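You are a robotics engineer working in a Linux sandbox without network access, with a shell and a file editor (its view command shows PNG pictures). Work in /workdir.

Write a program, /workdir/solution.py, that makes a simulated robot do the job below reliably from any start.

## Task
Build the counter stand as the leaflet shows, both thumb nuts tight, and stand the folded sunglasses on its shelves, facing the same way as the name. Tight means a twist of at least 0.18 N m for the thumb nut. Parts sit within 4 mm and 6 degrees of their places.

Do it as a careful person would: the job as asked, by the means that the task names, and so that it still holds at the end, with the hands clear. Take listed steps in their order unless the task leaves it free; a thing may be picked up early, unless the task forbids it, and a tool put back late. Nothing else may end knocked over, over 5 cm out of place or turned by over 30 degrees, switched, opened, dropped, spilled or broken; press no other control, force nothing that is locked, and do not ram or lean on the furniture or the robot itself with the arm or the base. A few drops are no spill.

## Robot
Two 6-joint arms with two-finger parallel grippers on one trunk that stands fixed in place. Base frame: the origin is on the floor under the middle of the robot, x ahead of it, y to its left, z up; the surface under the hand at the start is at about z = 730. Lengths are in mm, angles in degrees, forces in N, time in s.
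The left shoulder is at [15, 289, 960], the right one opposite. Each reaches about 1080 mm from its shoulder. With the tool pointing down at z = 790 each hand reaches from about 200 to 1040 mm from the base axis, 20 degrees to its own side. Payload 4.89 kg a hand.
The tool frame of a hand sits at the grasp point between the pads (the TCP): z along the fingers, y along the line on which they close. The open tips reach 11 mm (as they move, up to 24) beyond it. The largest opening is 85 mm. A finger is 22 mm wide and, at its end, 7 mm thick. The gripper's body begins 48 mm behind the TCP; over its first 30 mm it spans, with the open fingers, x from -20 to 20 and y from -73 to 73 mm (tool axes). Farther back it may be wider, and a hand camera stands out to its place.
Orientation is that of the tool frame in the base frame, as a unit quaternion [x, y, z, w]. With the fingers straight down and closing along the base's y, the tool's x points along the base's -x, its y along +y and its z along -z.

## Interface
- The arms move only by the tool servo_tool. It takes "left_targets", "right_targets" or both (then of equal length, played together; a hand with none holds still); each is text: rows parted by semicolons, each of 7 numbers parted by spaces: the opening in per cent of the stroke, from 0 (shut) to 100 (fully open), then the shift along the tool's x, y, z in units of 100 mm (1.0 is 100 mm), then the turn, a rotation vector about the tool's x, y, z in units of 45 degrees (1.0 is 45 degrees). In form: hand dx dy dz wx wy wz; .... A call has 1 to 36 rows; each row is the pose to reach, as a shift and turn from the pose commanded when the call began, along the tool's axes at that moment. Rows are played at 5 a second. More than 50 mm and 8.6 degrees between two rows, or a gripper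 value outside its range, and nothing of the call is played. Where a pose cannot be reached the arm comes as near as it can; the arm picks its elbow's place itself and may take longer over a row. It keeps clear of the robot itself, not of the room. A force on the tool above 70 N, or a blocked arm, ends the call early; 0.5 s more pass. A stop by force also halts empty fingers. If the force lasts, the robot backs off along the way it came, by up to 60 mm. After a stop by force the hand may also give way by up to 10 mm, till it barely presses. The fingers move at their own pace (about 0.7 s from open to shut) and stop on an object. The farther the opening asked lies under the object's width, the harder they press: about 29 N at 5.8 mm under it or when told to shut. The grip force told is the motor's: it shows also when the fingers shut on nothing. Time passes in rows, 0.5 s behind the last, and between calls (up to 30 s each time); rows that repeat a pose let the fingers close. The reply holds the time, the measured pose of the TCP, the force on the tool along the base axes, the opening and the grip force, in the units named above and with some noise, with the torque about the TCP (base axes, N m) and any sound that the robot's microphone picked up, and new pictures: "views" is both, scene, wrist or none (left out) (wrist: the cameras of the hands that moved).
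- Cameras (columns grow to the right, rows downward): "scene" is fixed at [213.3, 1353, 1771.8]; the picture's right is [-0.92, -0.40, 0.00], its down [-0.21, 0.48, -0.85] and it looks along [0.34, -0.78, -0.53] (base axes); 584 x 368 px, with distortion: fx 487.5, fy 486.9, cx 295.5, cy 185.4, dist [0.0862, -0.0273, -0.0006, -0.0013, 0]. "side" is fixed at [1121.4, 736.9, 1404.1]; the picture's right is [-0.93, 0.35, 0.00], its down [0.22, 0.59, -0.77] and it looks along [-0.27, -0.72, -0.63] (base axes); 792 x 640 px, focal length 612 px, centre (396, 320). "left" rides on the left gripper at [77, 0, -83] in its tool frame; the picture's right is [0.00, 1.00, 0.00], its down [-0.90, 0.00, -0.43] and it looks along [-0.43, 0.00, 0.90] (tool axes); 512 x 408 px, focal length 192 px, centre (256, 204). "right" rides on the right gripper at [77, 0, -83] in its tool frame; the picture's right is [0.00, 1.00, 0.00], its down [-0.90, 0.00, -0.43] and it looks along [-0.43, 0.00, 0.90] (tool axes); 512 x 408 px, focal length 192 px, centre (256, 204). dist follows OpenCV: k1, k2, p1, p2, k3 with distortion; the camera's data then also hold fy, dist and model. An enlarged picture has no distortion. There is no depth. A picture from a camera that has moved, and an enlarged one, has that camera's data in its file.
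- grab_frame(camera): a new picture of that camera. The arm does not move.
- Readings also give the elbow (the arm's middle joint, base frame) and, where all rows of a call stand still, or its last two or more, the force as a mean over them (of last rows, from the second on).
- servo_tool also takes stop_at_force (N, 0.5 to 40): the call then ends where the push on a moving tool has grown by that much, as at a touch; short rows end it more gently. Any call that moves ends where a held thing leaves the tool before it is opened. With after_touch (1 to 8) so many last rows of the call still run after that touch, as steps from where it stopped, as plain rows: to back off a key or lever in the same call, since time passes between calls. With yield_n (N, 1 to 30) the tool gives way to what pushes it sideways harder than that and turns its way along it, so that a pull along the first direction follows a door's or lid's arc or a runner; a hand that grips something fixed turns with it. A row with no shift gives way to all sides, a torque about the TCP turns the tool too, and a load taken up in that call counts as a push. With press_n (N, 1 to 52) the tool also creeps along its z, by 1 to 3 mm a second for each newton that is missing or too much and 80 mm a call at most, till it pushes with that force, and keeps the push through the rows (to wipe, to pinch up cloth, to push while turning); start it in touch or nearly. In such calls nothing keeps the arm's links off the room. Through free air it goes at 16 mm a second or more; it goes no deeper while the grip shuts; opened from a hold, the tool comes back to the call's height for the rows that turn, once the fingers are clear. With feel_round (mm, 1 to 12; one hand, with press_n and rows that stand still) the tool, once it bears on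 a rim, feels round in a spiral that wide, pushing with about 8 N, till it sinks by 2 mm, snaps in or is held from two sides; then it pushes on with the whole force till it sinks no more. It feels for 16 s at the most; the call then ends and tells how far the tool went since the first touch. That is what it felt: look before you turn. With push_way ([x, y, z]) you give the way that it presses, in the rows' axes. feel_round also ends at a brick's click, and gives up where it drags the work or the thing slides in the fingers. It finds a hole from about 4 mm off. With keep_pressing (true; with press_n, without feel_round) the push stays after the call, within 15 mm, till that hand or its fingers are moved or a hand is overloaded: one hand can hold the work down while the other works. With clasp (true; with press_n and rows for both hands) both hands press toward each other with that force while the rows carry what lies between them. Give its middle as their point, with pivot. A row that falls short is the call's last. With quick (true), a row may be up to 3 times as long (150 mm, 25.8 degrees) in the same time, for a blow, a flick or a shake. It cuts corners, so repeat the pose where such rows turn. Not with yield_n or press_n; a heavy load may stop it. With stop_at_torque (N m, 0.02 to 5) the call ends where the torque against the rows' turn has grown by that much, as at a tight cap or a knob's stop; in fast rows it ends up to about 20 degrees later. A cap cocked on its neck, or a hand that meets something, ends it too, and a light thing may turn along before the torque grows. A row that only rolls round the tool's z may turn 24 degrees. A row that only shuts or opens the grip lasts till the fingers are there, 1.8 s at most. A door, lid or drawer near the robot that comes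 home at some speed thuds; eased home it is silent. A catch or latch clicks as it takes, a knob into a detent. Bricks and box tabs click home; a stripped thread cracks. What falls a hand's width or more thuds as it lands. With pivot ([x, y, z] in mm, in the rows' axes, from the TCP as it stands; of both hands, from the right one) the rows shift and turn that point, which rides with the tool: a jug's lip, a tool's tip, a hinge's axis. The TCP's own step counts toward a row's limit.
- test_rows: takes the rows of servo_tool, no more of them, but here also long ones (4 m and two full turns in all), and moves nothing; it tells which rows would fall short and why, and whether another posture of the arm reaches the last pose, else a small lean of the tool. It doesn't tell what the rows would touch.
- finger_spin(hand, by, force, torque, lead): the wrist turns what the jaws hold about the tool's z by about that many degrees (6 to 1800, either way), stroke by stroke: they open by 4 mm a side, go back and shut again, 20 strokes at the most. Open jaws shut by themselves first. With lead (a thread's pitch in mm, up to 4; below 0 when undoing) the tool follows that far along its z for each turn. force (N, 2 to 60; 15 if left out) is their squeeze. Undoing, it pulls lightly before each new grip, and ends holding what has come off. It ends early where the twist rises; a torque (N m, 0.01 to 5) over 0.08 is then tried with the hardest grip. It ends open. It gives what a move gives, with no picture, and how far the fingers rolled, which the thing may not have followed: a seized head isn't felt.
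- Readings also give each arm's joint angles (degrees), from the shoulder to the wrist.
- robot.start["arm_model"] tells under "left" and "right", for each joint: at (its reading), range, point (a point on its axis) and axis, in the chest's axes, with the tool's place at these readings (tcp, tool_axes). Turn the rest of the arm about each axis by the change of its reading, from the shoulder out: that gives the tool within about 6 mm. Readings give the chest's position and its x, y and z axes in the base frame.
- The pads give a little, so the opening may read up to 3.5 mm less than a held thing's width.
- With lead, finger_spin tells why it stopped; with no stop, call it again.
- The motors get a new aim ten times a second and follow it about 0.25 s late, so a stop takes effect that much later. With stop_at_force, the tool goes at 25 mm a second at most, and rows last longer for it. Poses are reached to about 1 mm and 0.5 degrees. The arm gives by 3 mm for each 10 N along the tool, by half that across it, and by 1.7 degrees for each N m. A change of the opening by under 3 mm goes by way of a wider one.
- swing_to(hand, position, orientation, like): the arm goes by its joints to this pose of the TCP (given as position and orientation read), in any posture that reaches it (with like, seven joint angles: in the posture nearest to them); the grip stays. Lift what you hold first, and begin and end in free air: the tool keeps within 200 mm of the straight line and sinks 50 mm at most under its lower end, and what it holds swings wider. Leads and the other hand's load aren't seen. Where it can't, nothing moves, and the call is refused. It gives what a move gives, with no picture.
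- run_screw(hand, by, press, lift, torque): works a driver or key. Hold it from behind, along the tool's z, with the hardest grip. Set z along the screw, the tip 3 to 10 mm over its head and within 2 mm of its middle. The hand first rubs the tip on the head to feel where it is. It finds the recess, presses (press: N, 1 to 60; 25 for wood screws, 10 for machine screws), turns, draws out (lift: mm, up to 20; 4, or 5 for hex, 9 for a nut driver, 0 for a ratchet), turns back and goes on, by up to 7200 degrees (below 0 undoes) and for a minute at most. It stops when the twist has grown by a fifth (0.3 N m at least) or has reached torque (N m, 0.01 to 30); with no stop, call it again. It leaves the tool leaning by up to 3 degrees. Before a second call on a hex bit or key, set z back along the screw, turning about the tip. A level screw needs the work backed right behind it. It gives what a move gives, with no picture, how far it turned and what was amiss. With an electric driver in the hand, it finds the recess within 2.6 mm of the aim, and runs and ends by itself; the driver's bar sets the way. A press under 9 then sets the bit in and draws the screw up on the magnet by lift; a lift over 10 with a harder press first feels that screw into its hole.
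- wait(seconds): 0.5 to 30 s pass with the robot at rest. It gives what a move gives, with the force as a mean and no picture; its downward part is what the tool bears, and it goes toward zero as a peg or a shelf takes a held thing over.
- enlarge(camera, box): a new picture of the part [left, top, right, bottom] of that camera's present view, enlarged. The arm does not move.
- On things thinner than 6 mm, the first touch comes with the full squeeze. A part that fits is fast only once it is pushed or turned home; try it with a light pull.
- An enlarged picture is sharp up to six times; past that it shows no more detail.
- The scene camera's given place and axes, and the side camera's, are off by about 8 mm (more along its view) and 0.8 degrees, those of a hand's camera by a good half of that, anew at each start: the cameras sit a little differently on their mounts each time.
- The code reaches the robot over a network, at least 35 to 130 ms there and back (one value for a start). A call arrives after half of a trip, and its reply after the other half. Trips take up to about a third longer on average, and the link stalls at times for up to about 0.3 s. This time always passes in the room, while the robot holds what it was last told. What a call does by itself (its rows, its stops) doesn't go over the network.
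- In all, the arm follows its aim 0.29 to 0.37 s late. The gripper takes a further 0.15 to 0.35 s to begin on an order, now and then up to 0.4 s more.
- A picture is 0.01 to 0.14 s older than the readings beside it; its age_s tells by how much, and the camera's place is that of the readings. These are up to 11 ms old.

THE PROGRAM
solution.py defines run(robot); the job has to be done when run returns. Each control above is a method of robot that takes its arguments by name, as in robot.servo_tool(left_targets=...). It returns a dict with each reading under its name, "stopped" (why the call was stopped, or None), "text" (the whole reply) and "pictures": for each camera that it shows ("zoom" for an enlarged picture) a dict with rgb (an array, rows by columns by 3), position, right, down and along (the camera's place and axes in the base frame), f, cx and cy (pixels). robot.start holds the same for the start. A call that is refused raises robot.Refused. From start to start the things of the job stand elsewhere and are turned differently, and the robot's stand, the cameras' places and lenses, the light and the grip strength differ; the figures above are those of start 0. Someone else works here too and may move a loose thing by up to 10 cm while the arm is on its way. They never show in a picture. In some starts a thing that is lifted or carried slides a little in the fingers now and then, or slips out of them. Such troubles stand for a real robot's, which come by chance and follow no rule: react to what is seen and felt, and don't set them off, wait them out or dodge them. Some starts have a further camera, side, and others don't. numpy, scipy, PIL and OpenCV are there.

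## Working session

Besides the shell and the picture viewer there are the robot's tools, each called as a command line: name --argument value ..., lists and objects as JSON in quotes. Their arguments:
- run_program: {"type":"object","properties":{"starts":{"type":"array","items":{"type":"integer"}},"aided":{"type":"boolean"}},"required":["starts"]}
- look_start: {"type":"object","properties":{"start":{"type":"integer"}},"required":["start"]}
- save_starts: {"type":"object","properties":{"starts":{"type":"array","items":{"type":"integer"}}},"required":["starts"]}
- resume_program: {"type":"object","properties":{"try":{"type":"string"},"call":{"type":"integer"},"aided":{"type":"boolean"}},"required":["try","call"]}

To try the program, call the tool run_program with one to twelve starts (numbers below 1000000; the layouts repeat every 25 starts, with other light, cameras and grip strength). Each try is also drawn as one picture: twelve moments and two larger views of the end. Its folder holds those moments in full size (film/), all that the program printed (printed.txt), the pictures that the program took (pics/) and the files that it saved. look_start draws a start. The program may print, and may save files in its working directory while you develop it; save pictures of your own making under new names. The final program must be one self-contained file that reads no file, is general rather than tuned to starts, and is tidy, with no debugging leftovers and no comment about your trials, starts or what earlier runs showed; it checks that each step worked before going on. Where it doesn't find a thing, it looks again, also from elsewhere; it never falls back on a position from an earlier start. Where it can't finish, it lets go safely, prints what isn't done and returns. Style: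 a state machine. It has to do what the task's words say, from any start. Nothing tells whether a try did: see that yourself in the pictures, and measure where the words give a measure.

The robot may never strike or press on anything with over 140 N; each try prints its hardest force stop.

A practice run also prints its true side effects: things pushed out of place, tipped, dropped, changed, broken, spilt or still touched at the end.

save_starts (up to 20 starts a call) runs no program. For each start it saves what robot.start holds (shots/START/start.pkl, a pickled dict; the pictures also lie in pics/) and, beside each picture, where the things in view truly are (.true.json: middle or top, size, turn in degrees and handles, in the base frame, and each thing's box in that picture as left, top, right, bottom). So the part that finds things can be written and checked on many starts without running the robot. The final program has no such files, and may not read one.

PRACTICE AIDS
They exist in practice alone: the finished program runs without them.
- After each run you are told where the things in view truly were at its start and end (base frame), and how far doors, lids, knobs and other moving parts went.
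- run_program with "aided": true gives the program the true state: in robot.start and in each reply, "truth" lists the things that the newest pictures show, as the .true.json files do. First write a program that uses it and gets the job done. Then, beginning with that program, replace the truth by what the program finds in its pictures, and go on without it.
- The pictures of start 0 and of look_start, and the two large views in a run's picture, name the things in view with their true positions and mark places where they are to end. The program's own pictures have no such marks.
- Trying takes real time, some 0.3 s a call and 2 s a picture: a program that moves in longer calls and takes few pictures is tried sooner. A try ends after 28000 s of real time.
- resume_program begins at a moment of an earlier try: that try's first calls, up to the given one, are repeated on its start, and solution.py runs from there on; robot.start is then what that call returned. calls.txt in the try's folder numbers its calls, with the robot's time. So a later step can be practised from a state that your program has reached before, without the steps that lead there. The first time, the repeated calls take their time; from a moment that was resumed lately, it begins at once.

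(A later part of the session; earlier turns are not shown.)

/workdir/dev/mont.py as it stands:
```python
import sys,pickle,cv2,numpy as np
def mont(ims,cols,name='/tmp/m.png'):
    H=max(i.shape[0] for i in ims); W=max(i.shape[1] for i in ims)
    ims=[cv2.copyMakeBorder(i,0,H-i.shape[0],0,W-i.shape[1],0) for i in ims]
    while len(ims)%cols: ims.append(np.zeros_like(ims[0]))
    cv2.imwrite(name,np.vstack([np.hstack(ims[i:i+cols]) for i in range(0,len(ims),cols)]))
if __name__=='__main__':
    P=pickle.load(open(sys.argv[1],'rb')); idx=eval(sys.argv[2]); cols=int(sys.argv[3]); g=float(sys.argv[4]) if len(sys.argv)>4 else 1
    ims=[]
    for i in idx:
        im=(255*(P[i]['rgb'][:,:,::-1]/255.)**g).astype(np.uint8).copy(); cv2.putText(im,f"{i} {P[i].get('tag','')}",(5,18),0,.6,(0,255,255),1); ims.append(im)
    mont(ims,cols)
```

View /tmp/m.png

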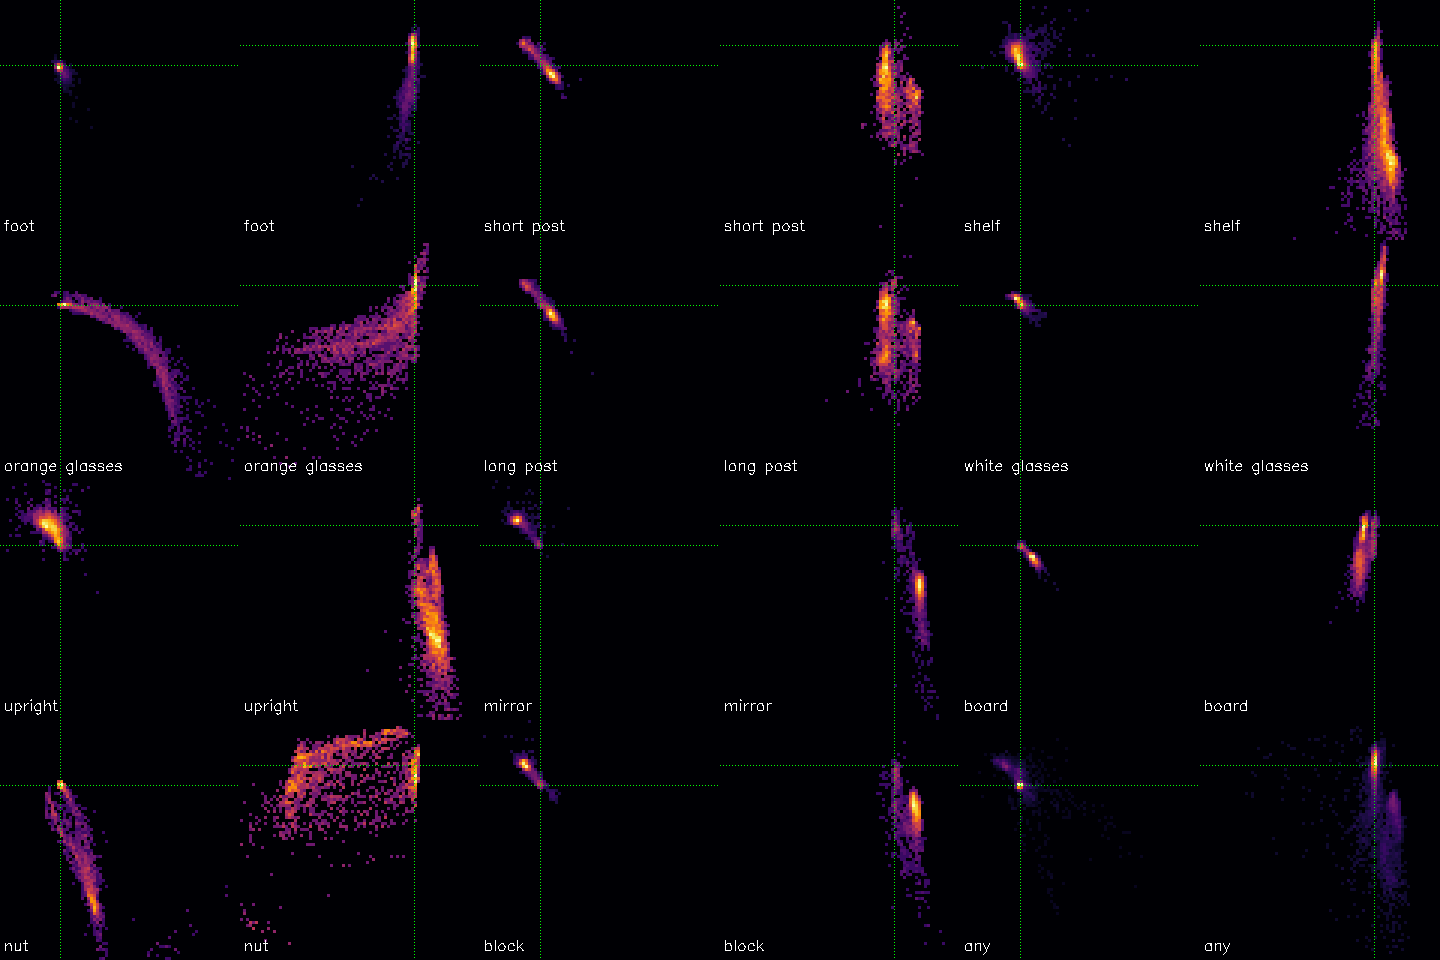

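```bash
cd /workdir; cat > dev/mp.py <<'E'
import sys,pickle,cv2,numpy as np
sys.path.insert(0,'/workdir/dev')
from mont import mont
def ramp(v,a,b): return np.clip((v-a)/(b-a),0,1)
def maps(rgb,tab):
    L=np.log(cv2.GaussianBlur(rgb.astype(np.float32),(0,0),1.0)+4)-tab
    a,b,l=L[...,0]-L[...,1],L[...,2]-L[...,1],L[...,1]
    M={}
    M['maple']=np.minimum.reduce([ramp(a-b,.09,.15),ramp(a,.025,.05),ramp(b,-.33,-.25),ramp(a,.22,.15),ramp(l,-1.7,-1.4)])
    M['block']=np.minimum.reduce([ramp(b-a,.17,.25),ramp(l,-1.5,-1.2)])
    M['black']=np.maximum(np.minimum(ramp(l,-.8,-1.2),ramp(b,-.1,0)),np.minimum.reduce([ramp(b,.02,.045),ramp(l,-.1,-.3),ramp(b-a,.24,.18)]))
    M['brass']=np.minimum(ramp(b,-.17,-.35),ramp(a+.15*b,.22,.14))
    M['orange']=ramp(a+.15*b,.14,.3)
    M['white']=np.minimum.reduce([ramp(b,.02,.045),ramp(l,-.6,-.3),ramp(b-a,.2,.15)])
    return M
COL=dict(maple=(0,255,0),block=(255,0,0),black=(160,0,160),brass=(0,255,255),orange=(0,0,255),white=(255,255,255))
ims=[]
for run,idx in eval(sys.argv[1]):
    C=pickle.load(open(f'/workdir/runs/{run}/cases.pkl','rb')); P=C[0]['pics']
    for i in idx:
        rgb=cv2.imdecode(P[i]['png'],1); r0=cv2.imdecode(P[i//4*4+2]['png'],1); tab=np.log(np.median(r0[150:380,80:430].reshape(-1,3),0)+4).astype(np.float32)
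        M=maps(rgb,tab); o=sum(M[k][...,None]*np.array(COL[k]) for k in M)
        ims+=[cv2.resize(x,None,fx=.62,fy=.62,interpolation=cv2.INTER_AREA) for x in(rgb[:,:,::-1].copy(),np.clip(o,0,255).astype(np.uint8))]
mont(ims,6)
E
python3 dev/mp.py '[("010_start0",[0,2,3,4,5,6]),("010_start3",[0,2,3,5,6,7])]'
```

```text
(no output)
```

View /tmp/m.png

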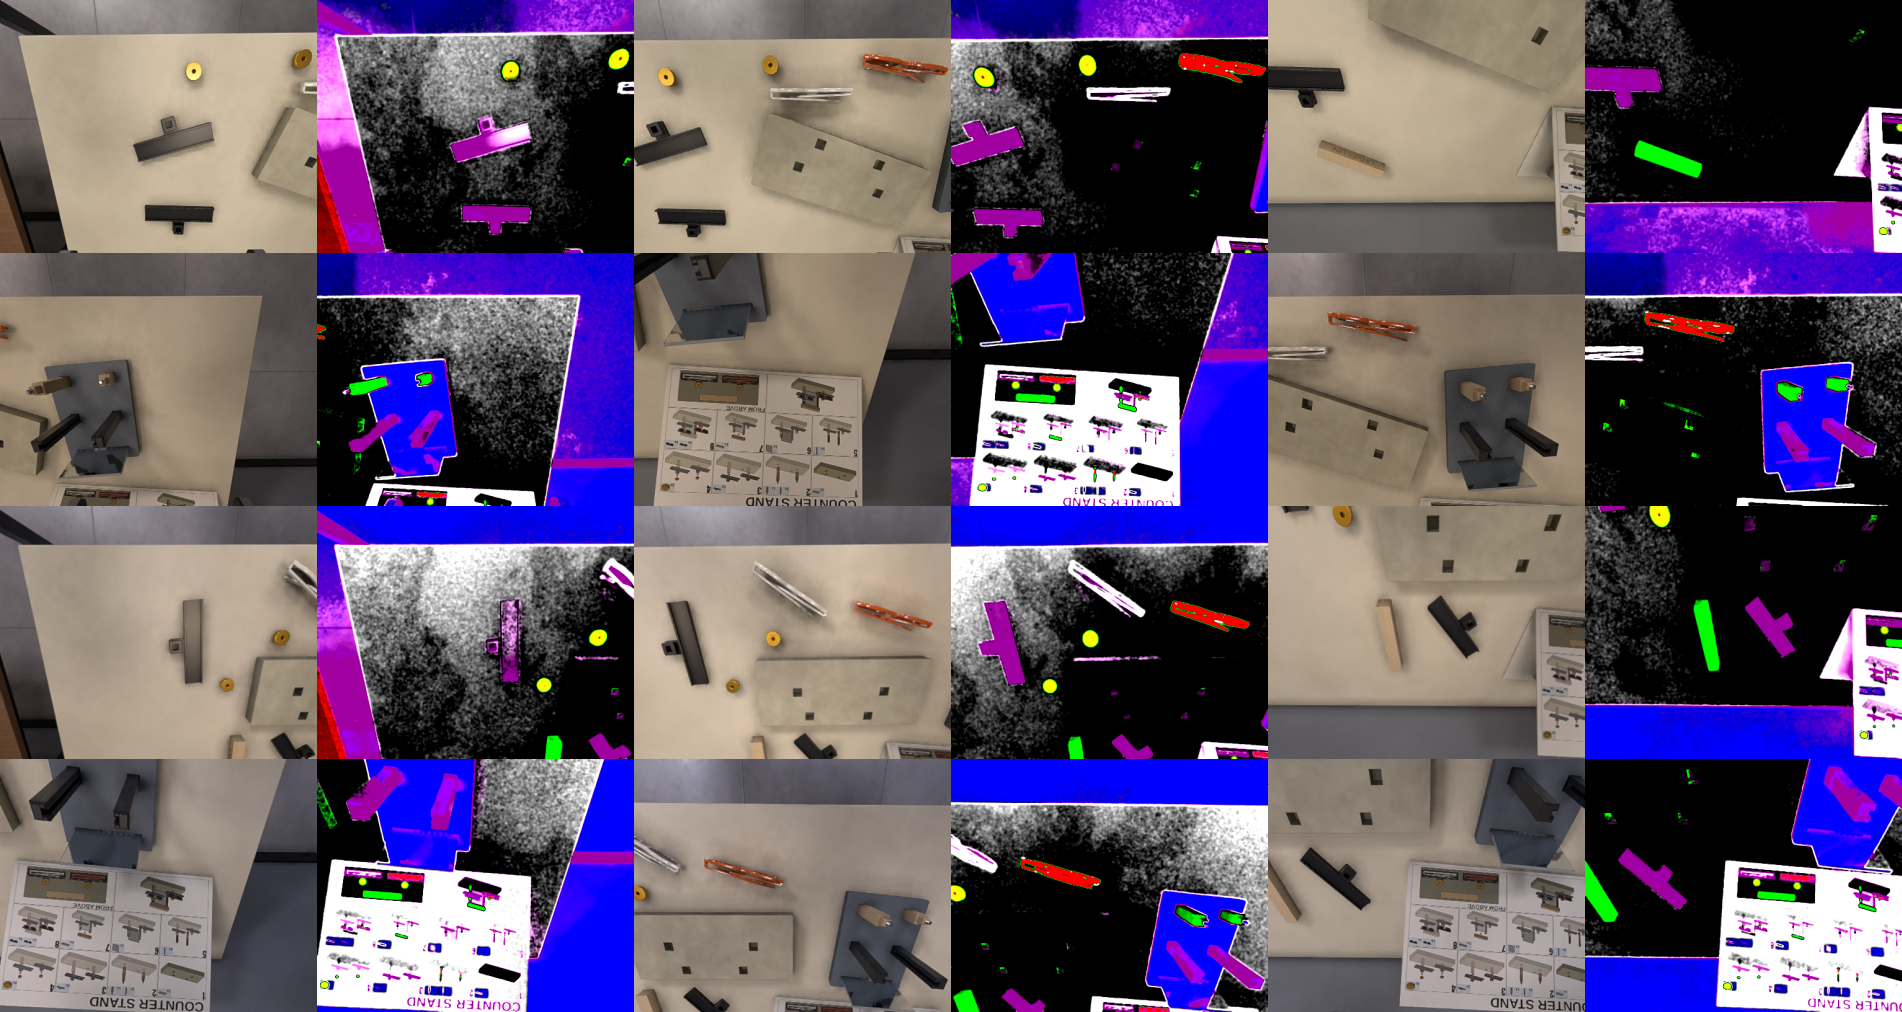

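```bash
cd /workdir; ls; ls src dev runs; wc -l src/*; cat build.sh; cat src/a_geometry.py
```

```text
build.sh
dev
pics
runs
shots
solution.py
src
start0
summ.py
summ.txt
dev:
aid1.py
cal0.pkl
col.py
cs.py
e1.py
e2.py
e3.py
e4.py
e5.py
fake.py
kin0.py
lay.py
m1.py
m2.py
m3.py
m4.py
m5.py
meas.py
mont.py
mp.py
off.py
qlib.py
r1.py
sv.py
t1.py
t2.py
t3.py

runs:
003_start4
004_start4
005_start0
006_start0
007_start0
008_start0
009_start0
009_start1
009_start10
009_start11
009_start2
009_start3
009_start4
009_start5
009_start6
009_start7
009_start8
009_start9
010_start0
010_start2
010_start3
010_start6

src:
a_geometry.py
b_arm.py
c_parts.py
d_vision.py
e_plan.py
f_cell.py
  137 src/a_geometry.py
  103 src/b_arm.py
  190 src/c_parts.py
   16 src/d_vision.py
  252 src/e_plan.py
  144 src/f_cell.py
  842 total
#!/bin/bash
# usage: build.sh [extra files appended] -> /workdir/solution.py
cd /workdir; cat src/[a-z]_*.py "$@" > solution.py
"""Builds the counter stand and stands the sunglasses on it.

Lengths are in mm, angles in degrees, forces in N. A frame is a 4 x 4 matrix; a box is the
matrix that maps the cube [-1, 1]^3 onto it. Leading array axes broadcast throughout.
"""
import functools
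import itertools
from dataclasses import dataclass, replace

import cv2
import numpy as np
from scipy.optimize import least_squares
from scipy.spatial.transform import Rotation

# ---------------------------------------------------------------------------- geometry

X, Y, Z = np.eye(3)
inv = np.linalg.inv


def frame(place=(0, 0, 0), turn=(0, 0, 0)):
    """Frames from places and rotation vectors."""
    place, turn = np.broadcast_arrays(np.asarray(place, float), np.asarray(turn, float))
    axes = Rotation.from_rotvec(np.radians(turn).reshape(-1, 3)).as_matrix()
    out = np.zeros(place.shape[:-1] + (4, 4))
    out[..., :3, :3] = axes.reshape(place.shape[:-1] + (3, 3))
    out[..., :3, 3] = place
    out[..., 3, 3] = 1
    return out


def about(axis, angles):
    return frame(turn=np.multiply.outer(angles, axis))


def along(axis, lengths):
    return frame(np.multiply.outer(lengths, axis))


def frame_of_axes(place, x, y, z):
    out = frame(place)
    out[:3, :3] = Rotation.from_matrix(np.column_stack([x, y, z])).as_matrix()
    return out


def place_of(frames):
    return frames[..., :3, 3]


def turn_of(frames):
    vectors = Rotation.from_matrix(frames[..., :3, :3].reshape(-1, 3, 3)).as_rotvec()
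    return np.degrees(vectors).reshape(frames.shape[:-2] + (3,))


def length(vectors):
    return np.linalg.norm(vectors, axis=-1)


def unit(vectors):
    return vectors / np.maximum(length(vectors), 1e-9)[..., None]


def apart(a, b):
    """Distance and angle between frames."""
    step = inv(a) @ b
    return length(place_of(step)), length(turn_of(step))


def blend(a, b, shares):
    """Frames on the straight way from a to b."""
    step = inv(a) @ b
    return a @ frame(np.multiply.outer(shares, place_of(step)), np.multiply.outer(shares, turn_of(step)))


def carry(frames, points):
    """Points (n x 3) taken out of each of the frames."""
    return points @ np.swapaxes(frames[..., :3, :3], -1, -2) + frames[..., None, :3, 3]


def box(*spans):
    """A box from its span along each axis: (low, high), or half its size about zero."""
    low, high = np.array([s if np.ndim(s) else (-s, s) for s in spans], float).T
    out = np.diag([*(high - low) / 2, 1.0])
    out[:3, 3] = (low + high) / 2
    return out


def bar(start, end, half_width, half_thickness):
    """A box between two points (y, z), half_width wide along x."""
    dy, dz = np.subtract(end, start)
    lie = frame((0, *start), X * np.degrees(np.arctan2(dz, dy)))
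    return lie @ box(half_width, (0, np.hypot(dy, dz)), half_thickness)


def clearance(groups, obstacles, enough=30.0):
    """The least gap between each group of boxes and the obstacles, at most `enough`."""
    shape, groups = groups.shape[:-3], groups.reshape((-1,) + groups.shape[-3:])
    least = np.full(len(groups), float(enough))
    if not len(groups) or not len(obstacles):
        return least.reshape(shape)
    middle, extent = place_of(groups), np.abs(groups[..., :3, :3]).sum(-1) + enough
    for obstacle in obstacles:
        spread = np.abs(obstacle[:3, :3]).sum(-1)
        group, member = np.nonzero((np.abs(middle - obstacle[:3, 3]) < extent + spread).all(-1))
        if len(group):
            np.minimum.at(least, group, gap(groups[group, member], obstacle))
    return least.reshape(shape)


def gap(boxes, other):
    """The gaps between boxes and one other box, by separating axes (below zero: overlap)."""
    half = length(other[:3, :3].T)
    axes = other[:3, :3] / half
    offset = (place_of(boxes) - other[:3, 3]) @ axes
    edges = np.swapaxes(boxes[:, :3, :3], 1, 2) @ axes
    own = unit(edges)
    fixed = np.broadcast_to(np.eye(3), own.shape)
    normals = np.concatenate([own, fixed, unit(np.cross(own[:, :, None], fixed[:, None])).reshape(-1, 9, 3)], 1)
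    gaps = (np.abs(normals @ offset[..., None])[..., 0] - np.abs(normals) @ half
            - np.abs(normals @ np.swapaxes(edges, 1, 2)).sum(-1))
    return np.where(length(normals) > 0.5, gaps, -np.inf).max(1)


def hidden(eyes, points, boxes, slack=0.8):
    """Whether boxes lie between each eye and the points, ending over `slack` short of them."""
    rays = eyes[..., None, :] - points
    starts = points + slack * unit(rays)
    blocked = np.zeros(rays.shape[:-1], bool)
    for inverse in inv(boxes):
        origin, way = carry(inverse, starts), rays @ inverse[:3, :3].T
        way = np.where(np.abs(way) < 1e-9, 1e-9, way)
        low, high = (-1 - origin) / way, (1 - origin) / way
        enter, leave = np.minimum(low, high).max(-1), np.maximum(low, high).min(-1)
        blocked |= np.maximum(enter, 0) < np.minimum(leave, 1)
    return blocked
```

```bash
cd /workdir; cat src/b_arm.py; cat src/c_parts.py; cat src/d_vision.py
```

```text
# ---------------------------------------------------------------------------- the arms

UPPER_ARM, FOREARM, WRIST_OFFSET, WRIST_LINK, HAND_LENGTH = 425.0, 392.0, 134.0, 100.0, 242.0
JOINT_LOW = np.array([-120, -70, 12, -55, 18, -170])
JOINT_HIGH = np.array([120, 105, 155, 262, 162, 170])
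STROKE = 85.0
CAMERA_MOUNT = frame_of_axes((77, 0, -83), Y, (-0.9027, 0, -0.4303), (-0.4303, 0, 0.9027))
TRUNK = box((-150, 150), 520, (0, 820))


def finger_reach(opening):
    """How far the finger tips stand beyond the TCP."""
    return np.sqrt(57.15 ** 2 - (opening / 2 - 5.5) ** 2) - 32.85


@functools.cache
def gripper_boxes(opening):
    """The gripper in the tool frame; the two pads come first."""
    y, tip = opening / 2, finger_reach(opening)
    knuckle = (57 + 0.07 * opening, -63 - 0.28 * opening)
    finger = np.array([box(11, (y, y + 7), (tip - 38, tip)),
                       bar((y + 7, tip - 24), (y + 24, tip - 51), 13, 5),
                       box(14, (y + 1, y + 30), (tip - 57, tip - 40)),
                       bar((y + 25, tip - 51), knuckle, 14, 7),
                       bar((13, -77), (y + 7, tip - 46), 20, 6)])
    fingers = np.stack([finger, about(Z, 180) @ finger], 1).reshape(-1, 4, 4)
    body = [box(20, 63, (-92, -62)), box(31, 36, (-80, -60)), box(38, 42, (-150, -78)),
            box((-56, -30), 18, (-124, -84)), box((37, 75), 8, (-130, -102)), CAMERA_MOUNT @ box(15, 15, (-30, -3))]
    return np.concatenate([fingers, body])


class Arm:
    """One arm: its kinematics, its readings and the pose that it was last told."""

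    def __init__(self, name, start):
        self.name = name
        self.side = 1 if name == "left" else -1
        chest = np.round(start["chest position"])
        self.base = chest + start["arm_model"][name]["point"][0]
        self.camera_error = np.zeros(6)
        self.offsets = []
        self.load = self.grip = None
        self.read(start)
        self.command = self.tool
        self.opening = STROKE

    def read(self, reply):
        def value(key):
            return np.array(reply[f"{self.name}_{key}"], float)

        self.reading = frame(value("position"), np.degrees(Rotation.from_quat(value("orientation")).as_rotvec()))
        self.joints = np.delete(value("joint angles"), 2)
        self.width, self.force, self.torque = float(value("gripper_width")), value("force"), value("torque")

    @property
    def tool(self):
        """The measured tool frame, made to agree with the places that the hand camera reports."""
        return frame(np.mean(self.offsets[-12:], 0) if self.offsets else (0, 0, 0)) @ self.reading

    def solve(self, tools):
        """Joint angles for tool frames, and their distance from the limits (below zero: out of reach)."""
        x, z = tools[..., :3, 0], tools[..., :3, 2]
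        wrist = place_of(tools) - HAND_LENGTH * z - self.base
        radius = np.maximum(length(wrist[..., :2]), WRIST_OFFSET + 1)
        heading = np.arctan2(wrist[..., 1], wrist[..., 0]) + self.side * np.arcsin(WRIST_OFFSET / radius)
        ahead = np.stack([np.cos(heading), np.sin(heading), 0 * heading], -1)
        bend = np.arccos(np.clip(-self.side * (z * np.cross(Z, ahead)).sum(-1), -1, 1))
        pitch = np.arctan2(-z[..., 2], (z * ahead).sum(-1))
        link = np.sin(pitch)[..., None] * ahead + np.cos(pitch)[..., None] * Z
        rest = wrist - WRIST_LINK * link
        out, up = (rest * ahead).sum(-1), rest[..., 2]
        cosine = (out ** 2 + up ** 2 - UPPER_ARM ** 2 - FOREARM ** 2) / (2 * UPPER_ARM * FOREARM)
        elbow = np.arccos(np.clip(cosine, -1, 1))
        shoulder = np.arctan2(out, up) - np.arctan2(FOREARM * np.sin(elbow), UPPER_ARM + FOREARM * np.cos(elbow))
        roll = np.arctan2(self.side * (np.cross(link, x) * z).sum(-1), -(link * x).sum(-1))
        joints = np.degrees(np.stack([-self.side * heading, shoulder, elbow,
                                      shoulder + elbow + np.pi / 2 - pitch, bend, roll], -1))
        return joints, np.minimum(joints - JOINT_LOW, JOINT_HIGH - joints).min(-1)

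    def links(self, joints):
        """The tool frames for joint angles, and the boxes of the arm's links."""
        q, s = np.moveaxis(joints, -1, 0), self.side
        upper = frame(self.base) @ about(Z, -s * q[0]) @ about(Y, q[1])
        fore = upper @ along(Z, UPPER_ARM) @ about(Y, q[2])
        wrist = fore @ along(Z, FOREARM) @ about(Y, 90 - q[3])
        hand = wrist @ frame((0, -s * WRIST_OFFSET, WRIST_LINK)) @ about(Z, s * (q[4] - 90)) @ about(Y, 90)
        tools = hand @ about(Z, -s * q[5]) @ along(Z, HAND_LENGTH)
        inward = along(Y, -s * WRIST_OFFSET)
        boxes = [upper @ inward @ box(62, 68, (-60, UPPER_ARM + 60)), fore @ box(62, 68, 62),
                 fore @ box(46, 52, (0, FOREARM + 46)), wrist @ box(46, 75, 46),
                 wrist @ inward @ box(44, 52, (-62, 60)), hand @ box(44, 44, (-62, 95))]
        return tools, np.stack(boxes, -3)

    def boxes(self, joints, hand_boxes):
        """The boxes of the arm's links and of what rides on its tool frame."""
        tools, links = self.links(joints)
        return np.concatenate([links, tools[..., None, :, :] @ hand_boxes], -3)

    def body(self):
        """The boxes of the arm and its gripper as they stand."""
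        return self.boxes(self.solve(self.tool)[0], gripper_boxes(min(round(self.width), STROKE)))


# ---------------------------------------------------------------------------- the parts
# Each part's frame has its origin at the bottom, z up and the front towards -y.

PICK_SLACK, RELEASE_SLACK = 18.0, 10.0


@dataclass(eq=False)
class Grip:
    """A way to hold a part: the tool frame in the part's frame."""
    tool: np.ndarray
    width: float
    cost: float = 0.0
    spot: tuple = (0, 0, 0)
    slack: float = PICK_SLACK
    askew: bool = False

    def opening(self, releasing=False):
        slack = min(self.slack, RELEASE_SLACK) if releasing and not self.askew else self.slack
        return min(self.width + slack, STROKE)


def grips_across(axis, width, spots, bites, cost=0.0, leans=range(-180, 180, 15)):
    """Grips that close along `axis` on the spots (place, cost), with the tips `bites` past them."""
    start = frame_of_axes((0, 0, 0), np.cross(axis, -Z), axis, -Z)
    turns = (start @ about(Y, list(leans))[:, None] @ about(Z, [0, 180])).reshape(-1, 4, 4)
    return [Grip(tool, width, cost + extra + 0.04 * (max(bites) - bite), spot)
            for spot, extra in spots for bite in bites
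            for tool in frame(spot) @ turns @ along(Z, bite - finger_reach(width))]


def tools_of(grips):
    return np.array([grip.tool for grip in grips]).reshape(-1, 4, 4)


def prism(across, span, sides):
    """Boxes whose union is a regular prism about z, `across` wide over its flats."""
    slab = box(across / 2, across / 2 * np.tan(np.pi / sides), span)
    return list(about(Z, np.arange(sides // 2) * 360 / sides) @ slab)


def inside(points, boxes):
    if not len(boxes):
        return np.zeros(len(points), bool)
    return (np.abs(carry(inv(boxes), points)) < 1).all(-1).any(0)


def outline(solids, hollows, spacing):
    """Points on the edges of the solids less the hollows, and the edges' directions there."""
    points, tangents = [], []
    for shape, axis in itertools.product([*solids, *hollows], range(3)):
        way, first, second = np.roll(shape[:3, :3].T, -axis, 0)
        count = int(np.ceil(2 * length(way) / spacing))
        line = shape[:3, 3] + np.outer((np.arange(count) + 0.5) / count * 2 - 1, way)
        corners = [a * first + b * second for a in (-1, 1) for b in (-1, 1)]
        probes = [0.2 * (a * unit(first) + b * unit(second)) for a in (-1, 1) for b in (-1, 1)]
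        for corner in corners:
            filled = sum(inside(line + corner + p, solids) & ~inside(line + corner + p, hollows) for p in probes)
            points.append((line + corner)[filled % 2 == 1])
            tangents.append(np.tile(unit(way), (len(points[-1]), 1)))
    return np.concatenate(points), np.concatenate(tangents)


class Shape:
    """What is known of one kind of thing: its solids, its edges and the ways to hold it."""

    def __init__(self, solids, hollows=(), hull=None, grips=(), symmetry=1, spacing=4.0, curves=None):
        self.solids = np.array(solids)
        self.hull = self.solids if hull is None else np.array(hull)
        self.points, self.tangents = curves or outline(self.solids, np.array(hollows), spacing)
        self.turns = about(Z, np.arange(symmetry) * 360 / symmetry)
        corners = carry(self.hull, np.array(list(itertools.product((-1, 1), repeat=3)))).reshape(-1, 3)
        self.corners = corners
        self.middle = (corners.min(0) + corners.max(0)) / 2
        self.grips = self.admitted(grips)

    def admitted(self, grips):
        """The grips at which nothing but the pads meets the part."""
        if not grips:
            return []
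        opened = np.array([gripper_boxes(grip.opening()) for grip in grips])
        shut = np.array([gripper_boxes(grip.width)[2:] for grip in grips])
        boxes = np.concatenate([opened, along(Z, -20) @ opened, shut], 1)
        return list(itertools.compress(grips, clearance(tools_of(grips)[:, None] @ boxes, self.hull, 2) > 0.5))


def post(height):
    spots = [((0, 0, height - 14), 0), ((0, 0, height - 30), 0.15)] + [((0, 0, 60), 0.5)] * (height > 100)
    tenon = [((0, 0, height + 10), 0)]
    grips = [grip for axis in (X, Y) for grip in
             grips_across(axis, 18, spots, [10]) + grips_across(axis, 10.6, tenon, [6], 1.0)]
    stud = box(2.4, 2.4, (height + 17, height + 31))
    body = [box(9, 9, (0, height)), box(5.3, 5.3, (height, height + 18))]
    return Shape(body, hull=body + [stud], grips=grips, symmetry=4, spacing=3)


def upright():
    spots = [((0, 0, 162), 0), ((0, 0, 140), 0.2), ((0, 0, 105), 0.6)]
    sides = [box((2.5, 9), span, (0, 178)) for span in ((-9, -2.6), (2.6, 9))]
    return Shape([box((-9, 2.5), 9, (0, 178)), *sides], hull=[box(9, 9, (0, 178))],
                 grips=grips_across(Y, 18, spots, [10]) + grips_across(X, 18, spots, [10], 0.1))


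def shelf():
    lips = [box(79, span, (6, 12)) for span in ((-54, -50.5), (-21.5, -18))]
    solids = [box(12, 12, (0, 20)), box(13.3, (-18, 12), (0, 6)), box(79, (-54, -18), (0, 6)), *lips]
    grips = (grips_across(X, 24, [((0, 0, 14), 0)], [2, 6])
             + grips_across(Y, 66, [((0, -21, 8), 0)], [-1, 2, 5], 0.3)
             + grips_across(Y, 36, [((x, -36, 8), 0) for x in (-60, -36, 36, 60)], [-1, 2, 5], 3.0))
    return Shape(solids, [box(5.5, 5.5, (-1, 21))], grips=grips, spacing=3)


def nut():
    spot = [((0, 0, 10.5), 0)]
    grips = (grips_across(Y, 27.3, spot, [6.5], leans=[0])
             + grips_across(Y, 27.3, spot, [0, 2, 5], 2.0, [lean for lean in range(-180, 181, 10) if lean]))
    return Shape(prism(27.3, (5, 16), 14) + prism(19, (0, 5), 8), prism(6, (-1, 17), 8),
                 hull=[box(13.6, 13.6, (5, 16)), box(9, 9, (0, 5))],
                 grips=grips, symmetry=14)


def mirror():
    spots = [((0, 0, 116), 0)] + [((x, 0, 116), 0.3) for x in (-22, 22)] + [
        ((x, 0, z), 0.8) for x in (-44, 44) for z in (116, 70)]
    rim = [((x, 0, 124), 0.6) for x in (-32, 32)]
    grips = grips_across(Y, 4, spots, [10]) + grips_across(Y, 4, rim, [7], leans=range(-70, 71, 5))
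    return Shape([box(58.5, 2, (0, 130))], grips=grips, symmetry=2)


def board():
    spots = [((x, 0, 19), abs(x) / 50) for x in (-62, -30, 0, 30, 62)]
    return Shape([box(80, 14, (0, 32))], grips=grips_across(Y, 28, spots, [2, 10]))


def sunglasses():
    angles = np.radians(np.arange(0, 360, 9))
    ring, way = np.c_[np.cos(angles), 0 * angles, np.sin(angles)], np.c_[-np.sin(angles), 0 * angles, np.cos(angles)]
    rims = [((x, -3, 21.5) + ring * size, unit(way * size)) for x in (-36, 36) for size in ((30, 0, 21.5), (26, 0, 17.5))]
    ends = outline(np.array([box((64, 71.5), (-3, 11), (27, 37)), box((-71.5, -64), (-3, 7), (27, 37))]), [], 3)
    curves = tuple(np.concatenate(part) for part in zip(*rims, ends))
    spots = [((x, 6.5, 32), abs(x) / 100) for x in (-54, -36, 0, 36, 54)]
    grips = grips_across(Y, 19, spots, [10])
    grips += [replace(grip, slack=8, cost=grip.cost + 0.8) for grip in grips]
    return Shape([box(60, (-2, 3), (6, 37))], hull=[box(71.5, (-3, 16), (27, 43)), box(66, (-3, 16), (0, 27))],
                 grips=grips, curves=curves)


def socket_block(size, holes):
    """A slab with square holes."""
    return Shape([box(size[0] / 2, size[1] / 2, (0, size[2]))],
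                 [frame((x, y, size[2])) @ box(9.2, 9.2, 1) for x, y in holes], spacing=4.6)


FOOT_HOLES = np.array([(-88, -6), (88, -6), (-62, 48), (62, 48)], float)
FOOT_HEIGHT = 36.0
FOOT = socket_block((340, 140, FOOT_HEIGHT), FOOT_HOLES)
BLOCK = socket_block((160, 204, 26), [(-45, -71.5), (45, -71.5), (-45, 3.5), (45, 3.5)])
EASEL = Shape([about(X, -32) @ box(205, (-2, 60), (0, 315))])
SHORT_POST, LONG_POST, UPRIGHT, SHELF, NUT = post(70), post(125), upright(), shelf(), nut()
MIRROR, BOARD, GLASSES = mirror(), board(), sunglasses()


@dataclass(eq=False)
class Thing:
    name: str
    shape: Shape
    pose: np.ndarray

    @property
    def hull(self):
        return self.pose @ self.shape.hull


@dataclass(eq=False)
class Step:
    """One part going to its seat (in the foot's frame), from `entry` above it."""
    name: str
    seat: np.ndarray
    entry: float
    flat: bool = False


STEPS = [Step("short post", frame((-88, -6, 8)), 28), Step("long post", frame((88, -6, 8)), 28),
         Step("shelf", frame((-88, -6, 78)), 31, True), Step("shelf", frame((88, -6, 133)), 31, True),
         Step("nut", frame((-88, -6, 98)), 11, True), Step("nut", frame((88, -6, 153)), 11, True),
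         Step("upright", frame((-62, 48, 8)), 28), Step("upright", frame((62, 48, 8), 180 * Z), 28),
         Step("mirror", frame((0, 48, 36)), 150), Step("board", frame((0, 48, 172)), 14, True),
         Step("orange glasses", frame((-88, -48.5, 84)), 6, True),
         Step("white glasses", frame((88, -48.5, 139)), 6, True)]


# ---------------------------------------------------------------------------- vision

FRAME_SIZE = np.array([512, 408])
FOCAL = 191.8


class Picture:
    """A picture from a hand camera, with the boxes of the robot that may hide things in it."""

    def __init__(self, data, arm, screens):
        self.rgb, self.arm, self.screens = data["rgb"], arm, screens
        self.mount = frame_of_axes(data["position"], data["right"], data["down"], data["along"])
        self.focal, self.centre = data["f"], np.array([data["cx"], data["cy"]]) - 0.5
        self.tool = self.mount @ inv(CAMERA_MOUNT)
```

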